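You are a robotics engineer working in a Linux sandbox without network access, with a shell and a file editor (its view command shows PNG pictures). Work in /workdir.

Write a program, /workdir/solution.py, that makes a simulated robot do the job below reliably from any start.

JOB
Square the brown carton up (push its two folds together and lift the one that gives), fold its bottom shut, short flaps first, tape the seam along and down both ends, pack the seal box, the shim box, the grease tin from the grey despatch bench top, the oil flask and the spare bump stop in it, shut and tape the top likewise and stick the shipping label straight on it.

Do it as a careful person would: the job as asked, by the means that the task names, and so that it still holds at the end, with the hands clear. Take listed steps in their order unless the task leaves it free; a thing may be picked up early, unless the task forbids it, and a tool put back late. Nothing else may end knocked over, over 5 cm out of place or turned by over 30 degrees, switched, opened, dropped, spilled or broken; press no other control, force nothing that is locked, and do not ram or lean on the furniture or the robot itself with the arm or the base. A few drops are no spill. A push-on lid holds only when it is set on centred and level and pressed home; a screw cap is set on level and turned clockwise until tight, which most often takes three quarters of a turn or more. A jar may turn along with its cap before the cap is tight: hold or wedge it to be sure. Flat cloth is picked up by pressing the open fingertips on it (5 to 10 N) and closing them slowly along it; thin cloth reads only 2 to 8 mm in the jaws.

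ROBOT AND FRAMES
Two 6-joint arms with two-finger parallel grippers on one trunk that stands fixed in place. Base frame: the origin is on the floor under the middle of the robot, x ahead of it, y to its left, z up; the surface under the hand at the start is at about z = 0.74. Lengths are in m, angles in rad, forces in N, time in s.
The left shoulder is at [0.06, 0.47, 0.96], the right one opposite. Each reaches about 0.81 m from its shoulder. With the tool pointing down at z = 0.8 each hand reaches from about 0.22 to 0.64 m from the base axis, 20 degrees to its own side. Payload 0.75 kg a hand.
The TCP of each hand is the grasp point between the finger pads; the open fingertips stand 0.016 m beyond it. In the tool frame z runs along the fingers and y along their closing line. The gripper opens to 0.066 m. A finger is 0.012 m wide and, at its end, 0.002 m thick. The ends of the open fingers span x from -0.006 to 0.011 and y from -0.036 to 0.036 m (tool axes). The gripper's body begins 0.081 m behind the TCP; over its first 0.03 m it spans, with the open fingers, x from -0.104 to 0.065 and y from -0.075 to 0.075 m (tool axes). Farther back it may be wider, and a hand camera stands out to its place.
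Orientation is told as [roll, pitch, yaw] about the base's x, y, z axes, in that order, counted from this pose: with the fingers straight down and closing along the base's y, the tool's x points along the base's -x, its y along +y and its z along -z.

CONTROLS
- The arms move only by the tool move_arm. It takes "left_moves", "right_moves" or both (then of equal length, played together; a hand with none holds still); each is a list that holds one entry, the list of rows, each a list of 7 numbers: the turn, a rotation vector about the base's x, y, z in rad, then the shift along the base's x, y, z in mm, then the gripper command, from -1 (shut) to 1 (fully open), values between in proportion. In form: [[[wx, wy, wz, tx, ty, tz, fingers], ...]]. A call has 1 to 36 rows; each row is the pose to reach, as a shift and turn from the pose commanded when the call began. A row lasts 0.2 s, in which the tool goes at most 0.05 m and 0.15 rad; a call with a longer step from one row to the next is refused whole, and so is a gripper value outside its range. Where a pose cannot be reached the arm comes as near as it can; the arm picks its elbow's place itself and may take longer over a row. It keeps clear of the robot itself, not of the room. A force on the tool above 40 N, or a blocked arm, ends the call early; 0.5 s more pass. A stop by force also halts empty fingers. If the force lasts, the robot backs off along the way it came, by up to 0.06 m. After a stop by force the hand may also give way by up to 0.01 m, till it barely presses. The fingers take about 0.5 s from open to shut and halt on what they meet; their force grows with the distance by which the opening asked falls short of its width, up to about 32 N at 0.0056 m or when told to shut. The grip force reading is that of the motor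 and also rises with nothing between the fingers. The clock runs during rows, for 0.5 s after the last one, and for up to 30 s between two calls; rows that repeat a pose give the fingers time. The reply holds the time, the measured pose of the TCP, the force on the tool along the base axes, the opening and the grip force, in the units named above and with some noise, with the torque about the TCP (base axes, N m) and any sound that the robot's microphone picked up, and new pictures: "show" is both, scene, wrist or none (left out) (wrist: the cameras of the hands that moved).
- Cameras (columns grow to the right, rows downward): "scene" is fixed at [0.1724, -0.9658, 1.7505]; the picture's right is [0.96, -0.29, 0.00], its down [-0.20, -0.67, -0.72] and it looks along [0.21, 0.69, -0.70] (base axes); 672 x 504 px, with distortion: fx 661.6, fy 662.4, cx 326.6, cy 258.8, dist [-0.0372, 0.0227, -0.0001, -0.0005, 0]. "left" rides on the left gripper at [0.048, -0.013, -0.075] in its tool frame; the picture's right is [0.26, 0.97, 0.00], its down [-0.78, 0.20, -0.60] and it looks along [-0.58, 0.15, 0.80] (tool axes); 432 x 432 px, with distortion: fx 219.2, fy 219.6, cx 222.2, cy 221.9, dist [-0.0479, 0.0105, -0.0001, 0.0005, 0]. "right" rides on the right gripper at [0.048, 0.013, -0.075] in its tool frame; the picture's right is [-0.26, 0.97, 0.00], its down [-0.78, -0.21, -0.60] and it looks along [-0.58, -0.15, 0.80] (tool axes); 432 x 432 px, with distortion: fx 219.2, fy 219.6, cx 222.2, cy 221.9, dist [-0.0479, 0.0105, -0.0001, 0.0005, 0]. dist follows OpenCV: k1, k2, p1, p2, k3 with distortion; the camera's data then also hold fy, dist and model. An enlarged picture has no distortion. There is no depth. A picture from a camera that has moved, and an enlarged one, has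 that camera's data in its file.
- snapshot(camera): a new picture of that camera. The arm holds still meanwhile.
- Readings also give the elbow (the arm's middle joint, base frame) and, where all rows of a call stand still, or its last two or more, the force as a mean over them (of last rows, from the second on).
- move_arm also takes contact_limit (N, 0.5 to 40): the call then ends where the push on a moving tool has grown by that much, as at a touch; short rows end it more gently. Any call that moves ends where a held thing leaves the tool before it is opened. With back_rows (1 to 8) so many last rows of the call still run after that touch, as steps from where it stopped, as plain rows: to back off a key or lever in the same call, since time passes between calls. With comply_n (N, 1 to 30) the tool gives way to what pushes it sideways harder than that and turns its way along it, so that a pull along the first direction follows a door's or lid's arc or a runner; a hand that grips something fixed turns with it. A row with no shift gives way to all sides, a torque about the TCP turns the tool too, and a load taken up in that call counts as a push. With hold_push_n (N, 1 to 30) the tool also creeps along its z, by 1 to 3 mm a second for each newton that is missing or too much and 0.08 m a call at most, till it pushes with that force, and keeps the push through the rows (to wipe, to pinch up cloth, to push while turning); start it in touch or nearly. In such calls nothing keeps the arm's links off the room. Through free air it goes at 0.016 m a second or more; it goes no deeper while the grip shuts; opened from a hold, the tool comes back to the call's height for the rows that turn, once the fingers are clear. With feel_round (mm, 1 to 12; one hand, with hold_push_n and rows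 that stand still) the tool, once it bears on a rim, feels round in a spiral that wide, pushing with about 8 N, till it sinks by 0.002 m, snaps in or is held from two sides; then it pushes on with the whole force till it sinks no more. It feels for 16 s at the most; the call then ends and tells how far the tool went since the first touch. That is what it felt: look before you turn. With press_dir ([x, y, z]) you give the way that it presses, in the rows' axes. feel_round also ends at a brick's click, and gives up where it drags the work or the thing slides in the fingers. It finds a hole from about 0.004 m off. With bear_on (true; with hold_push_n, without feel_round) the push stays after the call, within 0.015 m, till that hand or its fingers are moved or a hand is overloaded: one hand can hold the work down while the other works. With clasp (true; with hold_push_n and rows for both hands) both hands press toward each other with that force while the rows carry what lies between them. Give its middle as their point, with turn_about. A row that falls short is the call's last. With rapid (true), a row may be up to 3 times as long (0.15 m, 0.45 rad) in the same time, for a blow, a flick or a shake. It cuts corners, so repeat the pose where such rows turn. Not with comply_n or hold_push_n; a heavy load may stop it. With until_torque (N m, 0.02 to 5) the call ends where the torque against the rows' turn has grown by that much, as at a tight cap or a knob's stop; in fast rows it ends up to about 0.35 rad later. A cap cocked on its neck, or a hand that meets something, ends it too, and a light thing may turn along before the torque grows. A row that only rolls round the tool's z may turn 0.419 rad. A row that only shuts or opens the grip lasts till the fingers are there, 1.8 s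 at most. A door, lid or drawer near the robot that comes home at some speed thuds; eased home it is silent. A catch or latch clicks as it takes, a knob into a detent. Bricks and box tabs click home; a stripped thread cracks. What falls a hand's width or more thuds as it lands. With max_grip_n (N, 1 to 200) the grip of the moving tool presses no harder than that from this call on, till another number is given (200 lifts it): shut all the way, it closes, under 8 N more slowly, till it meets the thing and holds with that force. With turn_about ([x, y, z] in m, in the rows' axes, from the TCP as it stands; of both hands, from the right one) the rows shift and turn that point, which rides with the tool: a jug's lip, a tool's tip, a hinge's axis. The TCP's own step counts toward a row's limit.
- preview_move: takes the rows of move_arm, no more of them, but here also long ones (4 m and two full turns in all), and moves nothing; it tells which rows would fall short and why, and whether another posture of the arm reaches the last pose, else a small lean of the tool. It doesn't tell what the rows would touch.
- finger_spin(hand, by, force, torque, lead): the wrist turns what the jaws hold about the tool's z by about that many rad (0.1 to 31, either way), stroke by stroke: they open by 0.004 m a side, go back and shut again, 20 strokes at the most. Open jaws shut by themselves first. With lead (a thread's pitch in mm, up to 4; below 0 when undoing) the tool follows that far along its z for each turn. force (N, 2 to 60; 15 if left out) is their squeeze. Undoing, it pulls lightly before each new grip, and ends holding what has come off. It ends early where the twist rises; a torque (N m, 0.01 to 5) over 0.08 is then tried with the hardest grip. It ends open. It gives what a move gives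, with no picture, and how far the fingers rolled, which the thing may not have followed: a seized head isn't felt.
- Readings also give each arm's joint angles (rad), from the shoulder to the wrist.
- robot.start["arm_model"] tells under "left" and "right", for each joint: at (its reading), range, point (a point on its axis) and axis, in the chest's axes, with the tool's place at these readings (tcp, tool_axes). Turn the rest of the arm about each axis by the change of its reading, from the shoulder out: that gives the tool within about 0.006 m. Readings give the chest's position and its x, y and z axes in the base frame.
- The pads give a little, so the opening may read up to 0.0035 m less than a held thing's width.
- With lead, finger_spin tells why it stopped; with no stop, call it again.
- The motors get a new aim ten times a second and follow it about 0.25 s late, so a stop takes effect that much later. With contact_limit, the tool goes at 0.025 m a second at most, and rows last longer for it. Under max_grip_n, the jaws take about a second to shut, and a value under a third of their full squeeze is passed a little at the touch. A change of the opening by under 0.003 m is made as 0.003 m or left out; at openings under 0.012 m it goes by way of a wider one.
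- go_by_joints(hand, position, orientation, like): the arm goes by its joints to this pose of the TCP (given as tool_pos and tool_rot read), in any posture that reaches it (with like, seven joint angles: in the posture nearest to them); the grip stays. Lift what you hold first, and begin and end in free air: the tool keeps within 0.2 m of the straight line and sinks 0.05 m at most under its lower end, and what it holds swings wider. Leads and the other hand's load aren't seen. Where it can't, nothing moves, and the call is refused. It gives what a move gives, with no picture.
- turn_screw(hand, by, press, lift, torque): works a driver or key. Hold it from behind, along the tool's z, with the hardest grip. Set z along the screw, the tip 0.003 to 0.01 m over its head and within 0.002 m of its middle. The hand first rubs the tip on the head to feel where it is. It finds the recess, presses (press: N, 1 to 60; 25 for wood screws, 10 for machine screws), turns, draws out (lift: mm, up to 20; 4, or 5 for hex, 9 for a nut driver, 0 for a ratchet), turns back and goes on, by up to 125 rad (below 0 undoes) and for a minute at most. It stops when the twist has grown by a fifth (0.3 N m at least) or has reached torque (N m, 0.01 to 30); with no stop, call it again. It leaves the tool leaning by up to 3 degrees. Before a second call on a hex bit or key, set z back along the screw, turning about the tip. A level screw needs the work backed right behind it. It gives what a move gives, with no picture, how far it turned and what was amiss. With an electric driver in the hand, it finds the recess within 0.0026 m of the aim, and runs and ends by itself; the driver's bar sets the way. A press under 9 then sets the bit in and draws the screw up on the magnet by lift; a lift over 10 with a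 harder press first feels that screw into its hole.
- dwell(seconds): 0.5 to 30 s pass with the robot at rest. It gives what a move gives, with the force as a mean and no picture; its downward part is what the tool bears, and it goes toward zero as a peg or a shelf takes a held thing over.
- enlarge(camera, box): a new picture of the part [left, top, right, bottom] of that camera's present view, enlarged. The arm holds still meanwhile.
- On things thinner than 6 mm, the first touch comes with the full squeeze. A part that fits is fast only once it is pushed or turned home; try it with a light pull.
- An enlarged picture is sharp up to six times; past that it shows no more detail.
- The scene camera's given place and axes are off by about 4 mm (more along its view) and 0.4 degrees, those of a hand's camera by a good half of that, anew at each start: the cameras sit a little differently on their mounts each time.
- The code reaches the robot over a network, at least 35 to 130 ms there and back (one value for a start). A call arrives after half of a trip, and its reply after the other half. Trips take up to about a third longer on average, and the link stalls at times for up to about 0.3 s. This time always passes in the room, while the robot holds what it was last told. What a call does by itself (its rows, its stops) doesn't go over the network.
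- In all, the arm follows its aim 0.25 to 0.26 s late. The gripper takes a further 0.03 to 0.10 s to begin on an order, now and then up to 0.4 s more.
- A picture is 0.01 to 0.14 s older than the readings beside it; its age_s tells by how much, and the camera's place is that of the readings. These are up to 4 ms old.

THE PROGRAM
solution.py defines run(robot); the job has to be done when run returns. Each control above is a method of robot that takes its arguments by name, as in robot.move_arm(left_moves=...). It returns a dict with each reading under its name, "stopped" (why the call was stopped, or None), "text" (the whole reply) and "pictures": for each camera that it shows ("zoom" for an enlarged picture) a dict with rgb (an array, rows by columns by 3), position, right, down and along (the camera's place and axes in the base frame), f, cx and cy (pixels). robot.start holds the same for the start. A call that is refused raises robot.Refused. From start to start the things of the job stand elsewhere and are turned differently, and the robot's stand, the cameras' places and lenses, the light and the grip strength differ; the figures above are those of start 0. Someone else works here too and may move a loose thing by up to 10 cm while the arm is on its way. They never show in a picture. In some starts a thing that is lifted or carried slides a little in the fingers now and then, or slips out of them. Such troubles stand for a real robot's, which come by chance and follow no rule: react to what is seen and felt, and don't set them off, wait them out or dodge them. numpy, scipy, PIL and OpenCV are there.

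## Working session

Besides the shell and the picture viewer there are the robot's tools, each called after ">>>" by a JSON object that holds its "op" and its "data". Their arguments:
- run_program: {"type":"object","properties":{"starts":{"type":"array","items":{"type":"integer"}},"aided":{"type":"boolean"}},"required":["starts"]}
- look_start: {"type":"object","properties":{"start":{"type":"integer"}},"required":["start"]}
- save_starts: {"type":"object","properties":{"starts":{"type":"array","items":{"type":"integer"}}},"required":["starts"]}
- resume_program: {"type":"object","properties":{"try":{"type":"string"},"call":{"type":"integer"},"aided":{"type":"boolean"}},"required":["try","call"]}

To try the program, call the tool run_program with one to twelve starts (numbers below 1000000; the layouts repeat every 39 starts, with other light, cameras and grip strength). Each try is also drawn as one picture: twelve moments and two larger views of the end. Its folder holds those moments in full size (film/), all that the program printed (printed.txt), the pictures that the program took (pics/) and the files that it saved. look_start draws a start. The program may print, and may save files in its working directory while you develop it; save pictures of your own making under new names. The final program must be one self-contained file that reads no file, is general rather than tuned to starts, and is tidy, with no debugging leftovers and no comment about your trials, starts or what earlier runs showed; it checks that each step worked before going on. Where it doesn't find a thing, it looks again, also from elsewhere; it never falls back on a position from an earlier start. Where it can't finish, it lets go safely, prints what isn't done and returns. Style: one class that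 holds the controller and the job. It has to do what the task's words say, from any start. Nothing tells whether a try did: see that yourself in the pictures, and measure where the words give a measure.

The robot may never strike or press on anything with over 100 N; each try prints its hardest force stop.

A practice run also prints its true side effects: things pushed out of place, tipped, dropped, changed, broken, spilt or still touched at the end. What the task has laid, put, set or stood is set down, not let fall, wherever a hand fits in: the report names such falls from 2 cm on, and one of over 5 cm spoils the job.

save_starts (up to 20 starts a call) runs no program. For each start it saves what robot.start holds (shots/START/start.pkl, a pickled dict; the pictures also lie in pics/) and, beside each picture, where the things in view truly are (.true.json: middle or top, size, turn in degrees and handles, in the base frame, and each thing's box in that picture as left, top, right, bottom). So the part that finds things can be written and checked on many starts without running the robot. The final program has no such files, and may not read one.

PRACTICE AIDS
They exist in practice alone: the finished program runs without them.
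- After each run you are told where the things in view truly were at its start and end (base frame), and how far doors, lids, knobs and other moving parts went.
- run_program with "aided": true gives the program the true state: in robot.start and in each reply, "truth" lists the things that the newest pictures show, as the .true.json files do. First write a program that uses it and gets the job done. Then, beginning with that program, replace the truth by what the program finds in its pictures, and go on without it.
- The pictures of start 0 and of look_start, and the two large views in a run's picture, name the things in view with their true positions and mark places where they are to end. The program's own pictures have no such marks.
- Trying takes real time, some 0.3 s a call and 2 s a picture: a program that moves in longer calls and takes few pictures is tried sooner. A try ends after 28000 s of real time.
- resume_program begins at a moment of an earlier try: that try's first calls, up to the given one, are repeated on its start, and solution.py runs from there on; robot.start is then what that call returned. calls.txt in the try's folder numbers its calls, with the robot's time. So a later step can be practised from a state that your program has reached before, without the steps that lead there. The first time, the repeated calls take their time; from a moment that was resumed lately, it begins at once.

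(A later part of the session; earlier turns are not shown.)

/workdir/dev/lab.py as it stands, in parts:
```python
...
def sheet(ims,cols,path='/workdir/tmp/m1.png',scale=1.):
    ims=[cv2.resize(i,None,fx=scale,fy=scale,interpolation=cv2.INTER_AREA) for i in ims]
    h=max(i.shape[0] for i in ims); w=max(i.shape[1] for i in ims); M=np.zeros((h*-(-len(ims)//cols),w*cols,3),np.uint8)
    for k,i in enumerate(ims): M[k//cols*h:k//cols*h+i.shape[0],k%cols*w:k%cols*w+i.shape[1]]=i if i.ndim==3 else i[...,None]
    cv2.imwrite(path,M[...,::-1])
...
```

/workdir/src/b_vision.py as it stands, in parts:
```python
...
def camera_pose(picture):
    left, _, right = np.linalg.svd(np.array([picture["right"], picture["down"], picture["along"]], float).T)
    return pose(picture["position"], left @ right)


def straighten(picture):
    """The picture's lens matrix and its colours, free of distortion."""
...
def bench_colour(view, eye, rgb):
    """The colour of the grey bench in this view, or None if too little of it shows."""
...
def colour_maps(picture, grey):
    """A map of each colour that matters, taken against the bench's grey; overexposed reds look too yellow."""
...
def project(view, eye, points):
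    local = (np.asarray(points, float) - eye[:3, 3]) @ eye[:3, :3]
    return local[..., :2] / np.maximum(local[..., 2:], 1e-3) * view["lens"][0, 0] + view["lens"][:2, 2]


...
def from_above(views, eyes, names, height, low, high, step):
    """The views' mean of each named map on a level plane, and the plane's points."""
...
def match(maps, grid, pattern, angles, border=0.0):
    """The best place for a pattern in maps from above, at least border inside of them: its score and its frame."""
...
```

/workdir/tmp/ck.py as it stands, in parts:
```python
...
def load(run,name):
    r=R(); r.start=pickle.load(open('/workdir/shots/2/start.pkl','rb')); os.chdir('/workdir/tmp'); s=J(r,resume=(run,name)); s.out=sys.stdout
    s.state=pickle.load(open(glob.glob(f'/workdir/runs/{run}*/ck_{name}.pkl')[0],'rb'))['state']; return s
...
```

```bash
cd /workdir/tmp; sed -n '/^def fit_shape/,/^def camera_shift/p' ../src/b_vision.py; sed -n '/^def camera_pose/,/^def band/p' ../src/b_vision.py; cat > fv.py <<'E'
"""views from a finished run's pictures, with the cameras' read places"""
from ck import *
import json
def fview(run,n,grey=None):
    f=glob.glob(f'/workdir/runs/{run}/pics/{n:03d}_*.png')[0]; p=json.load(open(f[:-4]+'.json')); p['rgb']=cv2.imread(f)[...,::-1].copy()
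    lens,rgb=straighten(p); v=dict(lens=lens,rgb=rgb); eye=camera_pose(p); g=bench_colour(v,eye,rgb); g=grey if g is None else g
    v.update(colour_maps(rgb,g)); v['known']=np.ones(rgb.shape[:2],np.float32); v['eye']=eye; v['grey_']=g; return v
E
cat > t74.py <<'E'
from fv import *
ims=[]; g=None
for n in (548,551,554,557,560):
    v=fview('125_start64',n,g); g=v['grey_']; L,W,H,pat=THINGS['spare bump stop']; c=np.array([.379,.182])
    maps,grid=from_above([v],[v['eye']],{'orange','light','dark'},TABLE+H,c-.062,c+.062,.001)
    sc,P=match(maps,grid,pat,[0],L+.005); print(n,round(sc,2),((P[:2,3]-c)*1e3).round(0),v['eye'][:3,3])
    im=cv2.remap(v['rgb'],project(v,v['eye'],grid).astype(np.float32),None,cv2.INTER_LINEAR); u=((P[:2,3]-grid[0,0,:2])*1e3)[::-1].astype(int).tolist(); cv2.circle(im,u,19,(0,255,0),1)
    ims.append(np.vstack([im]+[np.dstack([np.uint8(np.clip(maps[k]*(400 if k=='light' else 255)+(128 if k=='light' else 0),0,255))]*3) for k in('orange','dark','light')]))
sheet(ims,5,scale=1.6)
E
python3 t74.py
```

```text
def fit_shape(views, eyes, boxes, colours, spread):
    """Finds x so that boxes(x) fit a thing of these colours in the views.

    Gives x and how much more of that colour lies just inside their outline than just outside it, 1 at best.
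    """
    middle = boxes(np.zeros(len(spread)))[0].mean(axis=0)
    scales = [np.linalg.norm(eye[:3, 3] - middle) / view["lens"][0, 0] for view, eye in zip(views, eyes)]
    paints = [np.minimum(sum(view[colour] for colour in colours), 1) for view in views]
    areas = [view["known"] * scale**2 for view, scale in zip(views, scales)]
    worth = [(paint - 0.5) * area for paint, area in zip(paints, areas)]

    def cover(x):
        shape = boxes(x)
        return sum(cv2.sumElems(part * silhouette(view, eye, shape))[0] for view, eye, part in zip(views, eyes, worth))

    def contrast(x):
        sums = np.full((2, 2), 1e-6)
        for view, eye, scale, paint, area in zip(views, eyes, scales, paints, areas):
            mask = silhouette(view, eye, boxes(x))
            for total, side in zip(sums, (mask, 1 - mask)):
                rim = np.abs(cv2.distanceTransform(side, cv2.DIST_L2, 3) * scale - 0.009) < 0.006
                total += (paint * area)[rim].sum(), area[rim].sum()
        return sums[0, 0] / sums[0, 1] - sums[1, 0] / sums[1, 1]

    fits = [fit_outline(views, lambda x: (boxes(x), eyes), spread, (0.02, 0.01, 0.005, 0.003), start)
            for start in (None, search(cover, spread))]
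    return max(((x, contrast(x), share) for x, share in fits), key=lambda fit: fit[1] + fit[2])[:2]


def camera_shift(views):
def camera_pose(picture):
    left, _, right = np.linalg.svd(np.array([picture["right"], picture["down"], picture["along"]], float).T)
    return pose(picture["position"], left @ right)


def straighten(picture):
    """The picture's lens matrix and its colours, free of distortion."""
    lens = np.array([[picture["f"], 0, picture["cx"]], [0, picture["f"], picture["cy"]], [0, 0, 1]])
    rgb = picture["rgb"]
    if "dist" in picture:
        real = lens + np.diag([0, picture["fy"] - picture["f"], 0])
        rgb = cv2.undistort(rgb, real, np.array(picture["dist"], float), None, lens)
    return lens, cv2.GaussianBlur(rgb.astype(np.float32), (0, 0), 0.7)


def bench_colour(view, eye, rgb):
    """The colour of the grey bench in this view, or None if too little of it shows."""
    pixels = np.round(project(view, eye, level_grid((0.25, -0.75), (0.53, 0.35), 0.006, TABLE).reshape(-1, 3)))
    columns, rows = pixels[((pixels >= 0) & (pixels < rgb.shape[1::-1])).all(axis=1)].astype(int).T
    colours = rgb[rows, columns]
    neutral = colours.min(axis=1) > np.maximum(0.75 * colours.max(axis=1), 60)
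    colours = colours[neutral & (colours[:, 2] > 0.95 * colours[:, 0])]
    if len(colours) < 200:
        return None
    return np.median(colours[colours[:, 1] > 0.7 * np.percentile(colours[:, 1], 80)], axis=0)


def band(value, low, high, soft):
548 1.19 [-12.  -3.] [0.365 0.236 1.035]
551 0.82 [11. 15.] [0.438 0.299 0.896]
554 1.02 [ -6. -10.] [0.462 0.286 0.914]
557 0.82 [12. 15.] [0.442 0.299 0.894]
560 1.03 [-6. -9.] [0.462 0.285 0.913]
```

View /workdir/tmp/m1.png

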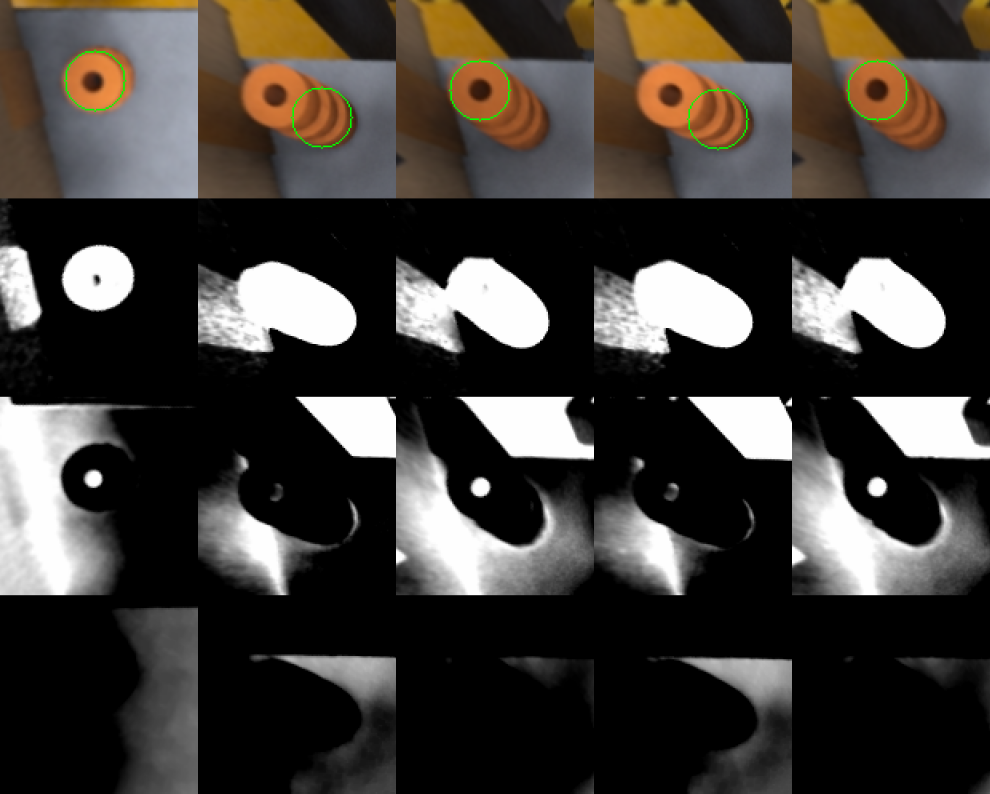

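```bash
cd /workdir && ls && wc -l src/*.py && cat build.sh && cat cfg.sh
```

```text
__pycache__
build.sh
cfg.sh
dev
final.py
fl.sh
log.sh
mk.sh
pics
res.sh
rolls.sh
runs
shots
solution.py
src
src_before_tidy
start0
sum.sh
tmp
tools_montage.py
   401 src/a_geom.py
   255 src/a_poses.py
   255 src/b_vision.py
   202 src/c_motion.py
   210 src/d_look.py
   266 src/e_bench.py
   306 src/f_carton.py
   155 src/g_tape.py
   182 src/h_job.py
     4 src/z_run.py
  2236 total
#!/bin/bash
cd /workdir
{ cat <<'H'
"""Squares up a flat carton, tapes its bottom, packs five things in it, tapes its top and labels it."""

H
cat src/a_geom.py src/a_poses.py src/b_vision.py src/c_motion.py src/d_look.py src/e_bench.py src/f_carton.py src/g_tape.py src/h_job.py src/z_run.py; } > final.py
python3 -m py_compile final.py && wc -l final.py
#!/bin/bash
echo "$1" > /workdir/dev/cfg.json; /workdir/mk.sh j
```

```bash
cd /workdir && cat src/a_geom.py
```

```text
from contextlib import suppress
from functools import partial
from itertools import cycle, islice, product

import cv2
import numpy as np
from scipy.ndimage import map_coordinates
from scipy.spatial.transform import Rotation

X, Y, Z = np.eye(3)
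DEG = np.pi / 180
CUBE = np.array(list(np.ndindex(2, 2, 2))) * 2.0 - 1
TABLE = 0.74
SIDE = {"left": 1, "right": -1}
CAMERAS = ("left", "right", "scene")
FIXTURES = ("label", "tape gun", "board", "stand")
OTHER = {"left": "right", "right": "left"}
RAMP = 0.006 * np.arange(15)
JOINT_LOW = np.array([-3.05, -1.815, 0.035, -3.05, 0.2, -3.05])
JOINT_HIGH = np.array([3.05, 1.22, 3.106, 3.05, 2.199, 3.05])
STIFFNESS = np.array([50, 250, 260, 75, 250, 8.6])
TOOL_DOWN = np.diag([-1.0, 1.0, -1.0])
FINGERTIP = np.array([0.0025, 0.0, 0.016])
FINGER_EDGES = np.array([[0.0104, 0.0412, 0.004], [0.0086, 0.0332, 0.016],
                         [-0.0017, 0.0332, 0.016], [-0.0038, 0.0332, 0.004]])
FINGER_HULL = np.array([*product((-0.004, 0.011), (-0.002, 0.005), [0.018]),
                        *product((-0.027, 0.027), (-0.002, 0.03), [-0.042]),
                        *product((-0.027, 0.027), (0, 0.03), [-0.068])])
FINGER_BALLS = [(0.001, 0.011, 0.005), (0.004, -0.004, 0.01), (0.007, -0.024, 0.016), (0.011, -0.048, 0.022)]

# Carton: inner length and width, card thickness, and for the long and the short sides the
# crease's distance from the walls' middle and the flap's length.
LENGTH, WIDTH, CARD = 0.24, 0.17, 0.0035
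CREASE, FLAP, SLOT = (0.051, 0.047), (0.085, 0.086), 0.004
ON_FLAPS, ON_END = CREASE[0] + FLAP[0], CREASE[0] + CARD
OPEN, SHUT = np.zeros(4), np.full(4, np.pi / 2)
LABEL_Y = 0.038

# Spots inside the carton that the hands clasp it in line with, to stand it up and to turn it over.
STANDING_SPOT, TURNING_SPOT = np.array([0, 0.028, 0.02]), np.array([0, 0, -0.02])

# Each item's place in the carton, clear of the short flaps' sweep, and the hand's lean (degrees) that lets it in.
SLOTS = {
    "seal box": ((-0.005, -0.04, 0), 16),
    "shim box": ((0.08, -0.04, 0), 36),
    "grease tin": ((-0.005, -0.04, 0.03), 24),
    "oil flask": ((0, 0.04, 0), 10),
    "spare bump stop": ((0, 0.04, 0.028), 20),
}

# The tape gun in its own frame (x along the handle, z along the roll's axle): its roller, and balls that cover it.
ROLLER, GUN_LEAN = np.array([0.1415, -0.05, 0.029]), 53
AT_END, AT_TOP = LENGTH / 2 + CARD + 0.012, ON_END + 0.012
GUN_BALLS = np.array([[0.036, 0.01, 0.029, 0.056], [*ROLLER, 0.028],
                      [0.1, -0.03, 0.029, 0.03], [-0.14, -0.0165, 0.029, 0.02]])

# Ranges of hue and saturation, and the least brightness against the bench.
COLOURS = {
    "card": ((24, 42), (0.2, 0.52), 0.15),
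    "tape": ((20, 35.5), (0.53, 0.84), 0.3),
    "orange": ((13, 28.5), (0.47, 2), 0.3),
    "red": ((-14, 11), (0.22, 2), 0.4),
    "green": ((120, 165), (0.17, 2), 0.25),
    "blue": ((208, 236), (0.2, 2), 0.6),
    "grey": ((-99, 399), (-1, 0.14), 0.66),
}

# Patterns of things seen from above. A part is a colour map, a weight, a shape and the holes in that shape;
# a shape is a disc (x, y, radius) or a rectangle (x, y, half length, half width).
BLANK = [("card", 1, (0, 0, 0.205, 0.136)), ("card", -0.7, (0, 0, 0.245, 0.176), (0, 0, 0.205, 0.136))]
BOARD = [("light", 4, (0.006, 0, 0.006, 0.21)), ("light", -3, (-0.006, 0, 0.006, 0.21)),
         ("grey", 2, (-0.006, 0, 0.006, 0.21)), ("light", 1, (0.04, 0, 0.04, 0.21))]


def striped_box(colour, length, width):
    box, stripe = (0, 0, length, width), (0, 0.74 * width, length, 0.26 * width)
    white = (0, -0.26 * width, length, 0.74 * width)
    around = (0, -0.26 * width - 0.004, length + 0.006, 0.74 * width + 0.002)
    return [(colour, 1, stripe), (colour, -1, (0, 0.74 * width, length + 0.008, 0.26 * width + 0.008), stripe),
            ("light", 0.7, white), ("light", -0.7, around, box), (colour, -1, around)]


# Things on the bench: half length, half width, height and pattern.
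THINGS = {
    "seal box": (0.0375, 0.025, 0.032, striped_box("blue", 0.0375, 0.025)),
    "shim box": (0.0275, 0.02, 0.022, striped_box("red", 0.0275, 0.02)),
    "grease tin": (0.0255, 0.0255, 0.026, [
        ("green", 1.4, (0, 0, 0.0255), (0, 0, 0.019)),
        ("green", -0.6, (0, 0, 0.011)),
        ("green", -0.7, (0, 0, 0.031), (0, 0, 0.0255))]),
    "oil flask": (0.047, 0.022, 0.03, [
        ("blue", 1, (-0.011, 0, 0.036, 0.022), (-0.011, 0, 0.029, 0.015)),
        ("blue", -0.5, (-0.011, 0, 0.028, 0.014)),
        ("dark", 0.3, (0.04, 0, 0.006, 0.009)),
        ("blue", -0.5, (-0.011, 0, 0.042, 0.028), (-0.011, 0, 0.036, 0.022))]),
    "spare bump stop": (0.022, 0.022, 0.04, [
        ("orange", 1, (0, 0, 0.019), (0, 0, 0.007)), ("orange", -0.6, (0, 0, 0.03), (0, 0, 0.022)),
        ("light", -0.1, (0, 0, 0.006)), ("light", 0.1, (0, 0, 0.018), (0, 0, 0.007)),
        ("dark", 0.3, (0, 0, 0.006)), ("dark", -0.3, (0, 0, 0.018), (0, 0, 0.007))]),
    "label": (0.057, 0.038, 0.075, [
        ("light", 1.3, (0, 0, 0.057, 0.038), (0, 0, 0.05, 0.031)),
        ("light", -1.3, (0, 0, 0.064, 0.045), (0, 0, 0.057, 0.038)),
        ("dark", 0.4, (0.025, 0, 0.056, 0.058), (0, 0, 0.06, 0.04))]),
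    "tape gun": (0.1535, 0.0625, 0.05, [
        ("red", 0.5, (0.036, 0.01, 0.037)),
        ("red", -0.4, (0.036, 0.01, 0.05), (0.036, 0.01, 0.038)),
        ("red", 0.7, (-0.089, -0.0165, 0.064, 0.0105)),
        ("red", -0.7, (-0.093, -0.0165, 0.068, 0.018), (-0.089, -0.0165, 0.064, 0.0105))]),
}


class Trouble(Exception):
    """A step of the job cannot be finished."""


# ---------------------------------------------------------------- geometry


def rot(vector):
    return cv2.Rodrigues(np.asarray(vector, float))[0]


def rotvec(matrix):
    return Rotation.from_matrix(matrix[:3, :3]).as_rotvec()


def unit(vector):
    return np.asarray(vector, float) / np.linalg.norm(vector)


def wrap(angle, period=2 * np.pi):
    return (angle + period / 2) % period - period / 2


def heading(angle):
    return np.array([np.cos(angle), np.sin(angle), 0.0])


def bearing(vector):
    return np.arctan2(vector[1], vector[0])


def pose(position=(0, 0, 0), axes=np.eye(3)):
    result = np.eye(4)
    result[:3, :3], result[:3, 3] = axes, position
    return result


def inverse(frame):
    return pose(-frame[:3, :3].T @ frame[:3, 3], frame[:3, :3].T)


def apply(frame, points):
    return np.asarray(points, float) @ frame[:3, :3].T + frame[:3, 3]


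def shifted(frame, step):
    return pose(step) @ frame


def turned(frame, vector, about):
    return pose(about - rot(vector) @ about, rot(vector)) @ frame


def nudged(frame, change):
    """The frame shifted by change[:3] and turned in its place by change[3:]."""
    return pose(frame[:3, 3] + change[:3], rot(change[3:]) @ frame[:3, :3])


def difference(start, end):
    return np.r_[end[:3, 3] - start[:3, 3], rotvec(end[:3, :3] @ start[:3, :3].T)]


def blend(start, end, share):
    return nudged(start, difference(start, end) * share)


def axes(z, x):
    """Axes with z as given and x as near as can be to the given one."""
    z = unit(z)
    x = unit(x - z * np.dot(x, z))
    return np.c_[x, np.cross(z, x), z]


def tip_pose(point, z, x):
    """Tool pose with the middle between the fingertips at point."""
    return pose(point, axes(z, x)) @ pose(-FINGERTIP)


def slope(towards, angle):
    """Direction that runs along towards and dips by angle."""
    return np.cos(angle) * unit(towards) - np.sin(angle) * Z


# ---------------------------------------------------------------- arms


def shoulder(hand):
    return np.array([0.06, 0.47 * SIDE[hand], 0.96])


def chain(hand, joints):
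    """Tool pose, elbow and wrist for the six joint angles."""
    turn = -SIDE[hand] * Z
    upper = rot(turn * joints[0]) @ rot(Y * joints[1])
    fore = upper @ rot(Y * joints[2])
    tool = fore @ rot(turn * joints[3]) @ rot(Y * joints[4]) @ rot(turn * joints[5])
    elbow = shoulder(hand) + upper @ [0.06, 0, 0.3]
    wrist = elbow + 0.3 * fore[:, 2]
    return pose(wrist + 0.2 * tool[:, 2], tool), elbow, wrist


def forward(hand, joints):
    return chain(hand, joints)[0]


def lag(hand, joints, way):
    """How far the soft joints trail their command, by weight and by friction, when turning that way."""

    def height(angles):
        tool, elbow, wrist = chain(hand, angles)
        return 0.3 * elbow[2] + 0.3 * wrist[2] + 0.4 * tool[2, 3]

    weight = np.array([height(joints + step) - height(joints) for step in 1e-4 * np.eye(6)]) / 1e-4
    friction = np.abs(weight) * [0, 0.029, 0.022, 0.02, 0, 0] + [0.0022, 0.0028, 0.003, 0.002, 0.004, 0.002]
    return weight * [0, 0.052, 0.037, 0.1, 0.04, 0] + way * friction


def joints_for(hand, frame, near=np.zeros(6)):
    """Joint angles for a tool pose that follow on from near, and their margin (below 0: out of reach).

    The wrist is always bent the same way, so that it never has to pass through straight.
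    """
    sign = -SIDE[hand]
    wrist = frame[:3, 3] - 0.2 * frame[:3, 2] - shoulder(hand)
    upper, crook, reach = np.hypot(0.06, 0.3), np.arctan2(0.06, 0.3), np.linalg.norm(wrist)
    bend = np.arccos(np.clip((reach**2 - upper**2 - 0.09) / (0.6 * upper), -1, 1))
    lean = np.arctan2(np.hypot(*wrist[:2]), wrist[2]) - np.arctan2(0.3 * np.sin(bend), upper + 0.3 * np.cos(bend))
    rest = (rot(Z * bearing(wrist)) @ rot(Y * (lean + bend))).T @ frame[:3, :3]
    joints = np.array([sign * bearing(wrist), lean - crook, bend + crook, sign * bearing(rest[:, 2]),
                       np.arccos(np.clip(rest[2, 2], -1, 1)), sign * bearing(rest[2] * [-1, 1, 0])])
    joints[[3, 5]] = near[[3, 5]] + wrap(joints[[3, 5]] - near[[3, 5]])
    return joints, min((joints - JOINT_LOW).min(), (JOINT_HIGH - joints).min(), 10 * (0.603 - reach))


def pressed(hand, frame, force, point=FINGERTIP):
    """The pose to aim at so that the soft arm, held up at frame, pushes with this force at a point of the tool."""
    joints = joints_for(hand, frame)[0]
    levers = [apply(forward(hand, joints + step), point) - apply(frame, point) for step in 1e-4 * np.eye(6)]
    return forward(hand, joints + np.array(levers) @ force / 1e-4 / STIFFNESS)


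def leaned(hand, frame):
    """The pose, leaned about its TCP as far as the arm's length asks, or to keep the wrist bent."""
    for _ in range(45):
        joints, home = joints_for(hand, frame)[0], shoulder(hand) - frame[:3, 3]
        if np.linalg.norm(apply(frame, -0.2 * Z) - shoulder(hand)) > 0.585 or joints[1] > 1.17:
            axis = np.cross(home, frame[:3, 2])
        elif joints[4] < 0.3:
            axis = np.cross(home, Z)
        else:
            break
        frame = nudged(frame, np.r_[0, 0, 0, 2 * DEG * unit(axis)])
    return frame


def hovering(hand, grasp):
    """The pose from which a hand looks at what it is about to grip."""
    return leaned(hand, grasp @ pose(-0.09 * Z))


def room(hand, frames):
    """The arm's least margin on a way through these poses."""
    joints, least = joints_for(hand, frames[0])
    for start, end in zip(frames, frames[1:]):
        for share in (0.25, 0.5, 0.75, 1):
            joints, margin = joints_for(hand, blend(start, end, share), joints)
            least = min(least, margin)
    return least


def easiest(hand, way, choices):
    """The first of the choices for which the arm has room on way(choice), else the one with the most room."""
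    return max(choices, key=lambda choice: min(room(hand, way(choice)), 0.25))


def arm_balls(hand, joints, opening=0.066, load=()):
    """Middles and radii of balls that cover the fingers, what they hold, the hand and the forearm."""
    tool, elbow, wrist = chain(hand, joints)
    balls = [*load, [0.052, 0, -0.08, 0.022], [-0.095, 0, -0.113, 0.028], [-0.055, 0, -0.113, 0.028],
             [-0.012, 0, -0.115, 0.034], [0, 0, -0.17, 0.034], [0, 0, -0.21, 0.042]]
    for y in (-1, 1):
        balls += [[0.0025, y * (opening / 2 + out), z, radius] for out, z, radius in FINGER_BALLS]
        balls += [[0, y * 0.062, -0.082, 0.02], [0, y * 0.025, -0.082, 0.02]]
    balls = np.array(balls)
    return np.r_[apply(tool, balls[:, :3]), np.linspace(wrist, elbow, 7)[1:]], np.r_[balls[:, 3], [0.045] * 6]


def block_gap(block, points):
    """Distances of points from a block (its frame and half sizes), below 0 inside it."""
    beyond = np.abs(apply(inverse(block[0]), points)) - block[1]
    return np.linalg.norm(np.maximum(beyond, 0), axis=-1) + np.minimum(beyond.max(axis=-1), 0)


def board(foot, half_width):
    """The block behind the face of the leaflet's board, which leans back from its foot."""
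    return foot @ pose(axes=rot(Y * 36 * DEG)) @ pose([0.15, 0, 0.165]), [0.15, half_width, 0.165]


# ---------------------------------------------------------------- carton


def carton_panels(frame, corner=np.pi / 2, flaps=np.zeros(8)):
    """Middles, axes and half sizes of the four walls, the four upper and the four lower flaps.

    The frame lies in the middle of the walls, x along the long ones and z along the creases between
    them. Each group runs -y, +x, +y, -x. Corner is the angle between the walls, 0 when flat.
    """
    across = np.array([np.cos(corner), np.sin(corner), 0.0])
    middles, turns, halves = np.zeros((12, 3)), np.zeros((12, 3, 3)), np.zeros((12, 3))
    for i in range(4):
        sign, short = (1 if i < 2 else -1), i % 2
        along, size = (sign * across, WIDTH) if short else (sign * X, LENGTH)
        foot = sign * X * LENGTH / 2 if short else -sign * across * WIDTH / 2
        out = np.array([along[1], -along[0], 0.0])
        middles[i], turns[i], halves[i] = foot + out * CARD / 2, [along, Z, out], [size / 2, CREASE[short], CARD / 2]
        for k, up in ((4 + i, Z), (8 + i, -Z)):
            cos, sin = np.cos(flaps[k - 4]), np.sin(flaps[k - 4])
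            run, face = cos * up - sin * out, cos * out + sin * up
            middles[k] = foot + up * CREASE[short] + run * FLAP[short] / 2 + face * CARD / 2
            turns[k], halves[k] = [along, run, face], [size / 2 - SLOT, FLAP[short] / 2, CARD / 2]
    return apply(frame, middles), turns @ frame[:3, :3].T, halves


def lying(fold, corner):
    """The carton's frame when it lies on a long wall whose left fold is at this frame on the bench."""
    return fold @ pose([(LENGTH + WIDTH * np.cos(corner)) / 2, 0, CARD + WIDTH / 2 * np.sin(corner)], np.c_[X, Z, -Y])


def standing(x, y, turn, height):
    return pose([x, y, TABLE + height], rot(Z * turn))


def at_height(place, height):
    return shifted(place, (TABLE + height - place[2, 3]) * Z)


def corners(boxes):
    middles, turns, halves = boxes
    return middles[:, None] + (CUBE * halves[:, None]) @ turns


def grounded(frame, corner, flaps):
    """The carton's frame, raised or lowered until the carton rests on the bench."""
    return shifted(frame, (TABLE - corners(carton_panels(frame, corner, flaps))[..., 2].min()) * Z)


def carton_block(frame, corner, flaps):
    points = corners(carton_panels(np.eye(4), corner, flaps)).reshape(-1, 3)
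    return frame @ pose((points.max(axis=0) + points.min(axis=0)) / 2), np.ptp(points, axis=0) / 2


def carton_points(frame, corner=np.pi / 2, flaps=np.zeros(8)):
    """Points spread over all the carton's panels."""
    middles, turns, halves = carton_panels(frame, corner, flaps)
    spots = np.array([[x, y, 0] for x in np.linspace(-1, 1, 11) for y in np.linspace(-1, 1, 4)])
    return (middles[:, None] + (spots * halves[:, None]) @ turns).reshape(-1, 3)


def thing_block(name, place):
    """The block that a thing takes up, mirrored into the bench; the label's block is that of its feeder."""
    length, width, height, _ = THINGS[name]
    if name == "label":
        return place @ pose(0.0135 * X), np.array([0.072, 0.062, height])
    return place, np.array([length, width, height])


def tape_boxes(gun):
    """Middles, axes and half sizes of boxes that make up the gun's roll and the tape that runs to its roller."""
    frames = [gun @ pose([0.036, 0.01, 0.029], rot(Z * angle)) for angle in np.arange(6) * np.pi / 6]
    frames = np.array(frames + [gun @ pose([0.106, -0.011, 0.029], rot(-Z * 62 * DEG)), gun @ pose(ROLLER)])
    halves = [[0.0516, 0.0138, 0.024]] * 6 + [[0.052, 0.001, 0.024], [0.011, 0.011, 0.024]]
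    return frames[:, :3, 3], frames[:, :3, :3].transpose(0, 2, 1), np.array(halves)


def thing_balls(name):
    """Balls that cover a thing, in its own frame."""
    length, width, height, _ = THINGS[name]
    return GUN_BALLS if name == "tape gun" else [[x * (length - width), 0, height / 2, 1.3 * width] for x in (-1, 1)]


def beyond(aim, reached, wanted):
    """An aim on the bench, corrected by a limited part of what was missed."""
    return slid(aim, np.clip(0.8 * difference(reached, wanted)[[0, 1, 5]], [-0.02, -0.02, -0.12], [0.02, 0.02, 0.12]))


def slid(frame, change):
    """The frame shifted over the bench by change[:2] and turned about the upright by change[2]."""
    return nudged(frame, np.r_[change[:2], 0, 0, 0, change[2]])
```

```bash
cd /workdir && cat src/b_vision.py
```

```text
# ---------------------------------------------------------------- pictures


def arm_foot(hand, errors):
    return shifted(turned(np.eye(4), errors[6:9], shoulder(hand)), errors[9:12])


def true_pose(hand, errors, joints):
    """True tool pose for joint readings. Errors: six joint offsets, the arm's turn and shift, its camera's."""
    return arm_foot(hand, errors) @ forward(hand, joints + errors[:6])


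def camera_pose(picture):
    left, _, right = np.linalg.svd(np.array([picture["right"], picture["down"], picture["along"]], float).T)
    return pose(picture["position"], left @ right)


def straighten(picture):
    """The picture's lens matrix and its colours, free of distortion."""
    lens = np.array([[picture["f"], 0, picture["cx"]], [0, picture["f"], picture["cy"]], [0, 0, 1]])
    rgb = picture["rgb"]
    if "dist" in picture:
        real = lens + np.diag([0, picture["fy"] - picture["f"], 0])
        rgb = cv2.undistort(rgb, real, np.array(picture["dist"], float), None, lens)
    return lens, cv2.GaussianBlur(rgb.astype(np.float32), (0, 0), 0.7)


def bench_colour(view, eye, rgb):
    """The colour of the grey bench in this view, or None if too little of it shows."""
    pixels = np.round(project(view, eye, level_grid((0.25, -0.75), (0.53, 0.35), 0.006, TABLE).reshape(-1, 3)))
    columns, rows = pixels[((pixels >= 0) & (pixels < rgb.shape[1::-1])).all(axis=1)].astype(int).T
    colours = rgb[rows, columns]
    neutral = colours.min(axis=1) > np.maximum(0.75 * colours.max(axis=1), 60)
    colours = colours[neutral & (colours[:, 2] > 0.95 * colours[:, 0])]
    if len(colours) < 200:
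        return None
    return np.median(colours[colours[:, 1] > 0.7 * np.percentile(colours[:, 1], 80)], axis=0)


def band(value, low, high, soft):
    return np.clip(np.minimum(value - low, high - value) / soft + 0.5, 0, 1)


def colour_maps(picture, grey):
    """A map of each colour that matters, taken against the bench's grey; overexposed reds look too yellow."""
    rgb = picture / grey
    hue, saturation, value = np.moveaxis(cv2.cvtColor(rgb, cv2.COLOR_RGB2HSV), 2, 0)
    hue = (hue + 60) % 360 - 60 - 5 * band(picture[..., 0], 249, 999, 8)
    maps = {name: band(hue, *hues, 5) * band(saturation, *saturations, 0.1) * band(value, dark, 9, 0.15)
            for name, (hues, saturations, dark) in COLOURS.items()}
    light = np.log(np.clip(cv2.morphologyEx(rgb.min(axis=2), cv2.MORPH_CLOSE, np.ones((5, 5))), 0.7, 1.5))
    return dict(maps, value=value, saturation=saturation, warmth=rgb[..., 0] - rgb[..., 2], light=light,
                dark=band(value, -1, 0.6, 0.3))


def level_grid(low, high, step, height):
    """Points on a level plane; rows run along x and columns along y."""
    lines = [np.arange(start, end, step) for start, end in zip(low, high)]
    return np.stack(np.meshgrid(*lines, [height], indexing="ij"), -1)[:, :, 0]


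def project(view, eye, points):
    local = (np.asarray(points, float) - eye[:3, 3]) @ eye[:3, :3]
    return local[..., :2] / np.maximum(local[..., 2:], 1e-3) * view["lens"][0, 0] + view["lens"][:2, 2]


def sample(image, pixels):
    return map_coordinates(image, [pixels[..., 1], pixels[..., 0]], order=1)


def fill_hull(mask, pixels):
    cv2.fillConvexPoly(mask, cv2.convexHull(np.round(np.clip(pixels, -9000, 9000) * 16).astype(np.int32)), 1, shift=4)


def silhouette(view, eye, boxes):
    mask = np.zeros(view["value"].shape, np.uint8)
    for pixels in project(view, eye, corners(boxes)):
        fill_hull(mask, pixels)
    return mask


def box_points(boxes, which, spots):
    middles, turns, halves = boxes
    return middles[which] + np.einsum("ni,nij->nj", spots * halves[which], turns[which])


def outline(view, eye, boxes):
    """Points on the boxes' edges that lie on their common outline: boxes, spots, pixels and normals."""
    which, spots, runs = [], [], []
    for k, half in enumerate(boxes[2]):
        for axis in np.nonzero(half > 0.004)[0]:
            steps = (np.arange(int(half[axis] / 0.005) + 1) + 0.5) / (int(half[axis] / 0.005) + 1) * 2 - 1
            for corner in CUBE[CUBE[:, axis] > 0]:
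                spots.append(np.where(np.arange(3) == axis, steps[:, None], corner))
                which += [k] * len(steps)
                runs += [boxes[1][k, axis]] * len(steps)
    which, spots, runs = np.array(which), np.concatenate(spots), np.array(runs)
    points = box_points(boxes, which, spots)
    pixels = project(view, eye, points)
    normals = (project(view, eye, points + 1e-3 * runs) - pixels)[:, ::-1] * [1, -1]
    normals /= np.linalg.norm(normals, axis=1)[:, None] + 1e-9
    beyond = np.einsum("nci,ni->nc", project(view, eye, corners(boxes))[which] - pixels[:, None], normals)
    normals *= -np.sign(beyond.mean(axis=1))[:, None]
    keep = (np.minimum(beyond.max(axis=1), -beyond.min(axis=1)) < 0.01) & ((points - eye[:3, 3]) @ eye[:3, 2] > 0.03)
    mask = silhouette(view, eye, boxes).astype(np.float32)
    for off in (2, 4):
        keep &= sample(mask, pixels + off * normals) < 0.3
    keep &= sample(view["known"], pixels) > 0.99
    return which[keep], spots[keep], pixels[keep], normals[keep]


def warm_edges(view, pixels, normals, reach):
    """How far along each normal, within reach, a warm colour ends; NaN where it does not."""
    steps = np.arange(-reach - 3, reach + 3.1, 0.5)
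    line = pixels[:, None] + normals[:, None] * steps[:, None]
    warmth, known = sample(view["warmth"], line), sample(view["known"], line) > 0.99
    fall = warmth[:, 4:-8] - warmth[:, 8:-4]
    fall *= known[:, :-12] & known[:, 12:] & (warmth[:, :-12] > 0.1) & (warmth[:, 12:] < 0.5 * warmth[:, :-12])
    weighted = fall / np.maximum(warmth[:, :-12], 0.2) / (1 + 0.7 * (steps[6:-6] / reach) ** 2)
    best = np.clip(weighted.argmax(axis=1), 1, fall.shape[1] - 2)
    before, peak, after = (fall[np.arange(len(best)), best + k] for k in (-1, 0, 1))
    offset = steps[6:-6][best] + np.clip(0.25 * (before - after) / np.minimum(before - 2 * peak + after, -1e-6), -1, 1)
    return np.where((peak > 0.04) & (before > 0) & (after > 0), offset, np.nan)


def fit_outline(views, scene, spread, reaches, start=None):
    """Fits a warm coloured thing's outline to views. scene(x) gives its boxes and the cameras' poses.

    Returns x, whose parts lie about 0 by spread, and the share of the visible outline that fits.
    """
    x, spread = np.zeros(len(spread)) if start is None else np.array(start, float), np.array(spread, float)
    for reach in reaches:
        (boxes, eyes), edges, count = scene(x), [], 0
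        for view, eye in zip(views, eyes):
            which, spots, pixels, normals = outline(view, eye, boxes)
            scale = view["lens"][0, 0] / np.linalg.norm(boxes[0].mean(axis=0) - eye[:3, 3])
            offsets = warm_edges(view, pixels, normals, max(2.0, round(reach * scale)))
            found = np.isfinite(offsets)
            pixels = pixels + normals * offsets[:, None]
            edges.append((which[found], spots[found], pixels[found], normals[found], scale))
            count += len(found)

        def misfit(guess):
            (boxes, eyes), gaps = scene(guess), []
            for view, eye, (which, spots, pixels, normals, scale) in zip(views, eyes, edges):
                drawn = project(view, eye, box_points(boxes, which, spots))
                gaps.append(((drawn - pixels) * normals).sum(axis=1) / scale)
            return np.concatenate(gaps)

        for _ in range(3):
            gaps = misfit(x)
            slopes = np.array([misfit(x + step) - gaps for step in np.diag(1e-3 * spread)]).T / 1e-3
            weights = 1 / (1 + (4 * gaps / reach) ** 2) / (0.6 * reach) ** 2
            normal = slopes.T @ (weights[:, None] * slopes) + np.eye(len(x))
            x -= spread * np.linalg.solve(normal, slopes.T @ (weights * gaps) + x / spread)
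    return x, np.sum(np.abs(misfit(x)) < 0.002) / max(count, 20)


def search(score, spread, rounds=7, count=60):
    """Seeks the best scoring x near 0 by ever narrower random draws."""
    chance, x, spread = np.random.default_rng(0), np.zeros(len(spread)), np.array(spread, float)
    for _ in range(rounds):
        draws = np.r_[[x], x + spread * chance.normal(size=(count, len(x)))]
        best = draws[np.argsort([-score(draw) for draw in draws])[:count // 6]]
        x, spread = best.mean(axis=0), 0.3 * spread + 0.7 * best.std(axis=0)
    return x


def fit_shape(views, eyes, boxes, colours, spread):
    """Finds x so that boxes(x) fit a thing of these colours in the views.

    Gives x and how much more of that colour lies just inside their outline than just outside it, 1 at best.
    """
    middle = boxes(np.zeros(len(spread)))[0].mean(axis=0)
    scales = [np.linalg.norm(eye[:3, 3] - middle) / view["lens"][0, 0] for view, eye in zip(views, eyes)]
    paints = [np.minimum(sum(view[colour] for colour in colours), 1) for view in views]
    areas = [view["known"] * scale**2 for view, scale in zip(views, scales)]
    worth = [(paint - 0.5) * area for paint, area in zip(paints, areas)]

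    def cover(x):
        shape = boxes(x)
        return sum(cv2.sumElems(part * silhouette(view, eye, shape))[0] for view, eye, part in zip(views, eyes, worth))

    def contrast(x):
        sums = np.full((2, 2), 1e-6)
        for view, eye, scale, paint, area in zip(views, eyes, scales, paints, areas):
            mask = silhouette(view, eye, boxes(x))
            for total, side in zip(sums, (mask, 1 - mask)):
                rim = np.abs(cv2.distanceTransform(side, cv2.DIST_L2, 3) * scale - 0.009) < 0.006
                total += (paint * area)[rim].sum(), area[rim].sum()
        return sums[0, 0] / sums[0, 1] - sums[1, 0] / sums[1, 1]

    fits = [fit_outline(views, lambda x: (boxes(x), eyes), spread, (0.02, 0.01, 0.005, 0.003), start)
            for start in (None, search(cover, spread))]
    return max(((x, contrast(x), share) for x, share in fits), key=lambda fit: fit[1] + fit[2])[:2]


def camera_shift(views):
    """How far a hand's camera sits from its given place, judged by the open fingertips in its views."""
    value = np.median([view["value"] for view in views], axis=0)
    mount = np.mean([view["mount"] for view in views], axis=0)
    offsets = np.array([-4, -2, -1, 1, 2, 4])

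    def contrast(shift):
        total = 0
        for side in (-1, 1):
            ends = project(views[0], shifted(mount, shift), FINGER_EDGES * [1, side, 1])
            for start, end in zip(ends, ends[1:]):
                across = offsets[:, None, None] * side * unit((end - start)[::-1] * [-1, 1])
                total += np.sum(sample(value, np.linspace(start, end, 12)[1:-1] + across).T / offsets)
        return total

    return search(contrast, [0.003] * 3, rounds=10)


def from_above(views, eyes, names, height, low, high, step):
    """The views' mean of each named map on a level plane, and the plane's points."""
    grid = level_grid(low, high, step, height)
    sums, total = np.zeros((len(names), *grid.shape[:2]), np.float32), np.zeros(grid.shape[:2], np.float32)
    for view, eye in zip(views, eyes):
        pixels = project(view, eye, grid).astype(np.float32)
        distance = np.linalg.norm(grid - eye[:3, 3], axis=2)
        weight = cv2.remap(view["known"], pixels, None, cv2.INTER_LINEAR) * ((eye[2, 3] - height) / distance) ** 4
        weight *= np.minimum(view["lens"][0, 0] / distance / 1000, 1.5) ** 2
        sums += [weight * cv2.remap(view[name], pixels, None, cv2.INTER_LINEAR) for name in names]
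        total += weight
    return dict(zip(names, sums / (total + 1e-4))), grid


def patch(shape, points):
    """Which points lie in a disc or a rectangle."""
    local = points - shape[:2]
    return np.linalg.norm(local, axis=-1) < shape[2] if len(shape) == 3 else (np.abs(local) < shape[2:]).all(axis=-1)


def match(maps, grid, pattern, angles, border=0.0):
    """The best place for a pattern in maps from above, at least border inside of them: its score and its frame."""
    step = grid[1, 0, 0] - grid[0, 0, 0]
    inner = tuple(slice(int(border / step), count - int(border / step)) for count in grid.shape[:2])
    size = max(np.linalg.norm(shape[:2]) + np.linalg.norm(shape[2:]) for _, _, shape, *_ in pattern)
    line = step * np.arange(-int(size / step), int(size / step) + 1)
    best = -np.inf, None
    for angle in angles:
        points = np.stack(np.meshgrid(line, line, indexing="ij"), -1) @ rot(Z * angle)[:2, :2]
        kernels = {}
        for name, weight, shape, *holes in pattern:
            part = patch(np.array(shape), points) & ~np.any([patch(np.array(hole), points) for hole in holes], axis=0)
            kernels[name] = kernels.get(name, 0) + weight * part / part.sum()
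        score = sum(cv2.filter2D(maps[name], -1, kernel, borderType=cv2.BORDER_REPLICATE)
                    for name, kernel in kernels.items())[inner]
        if score.max() > best[0]:
            best = score.max(), pose(grid[inner][np.unravel_index(score.argmax(), score.shape)], rot(Z * angle))
    return best
```

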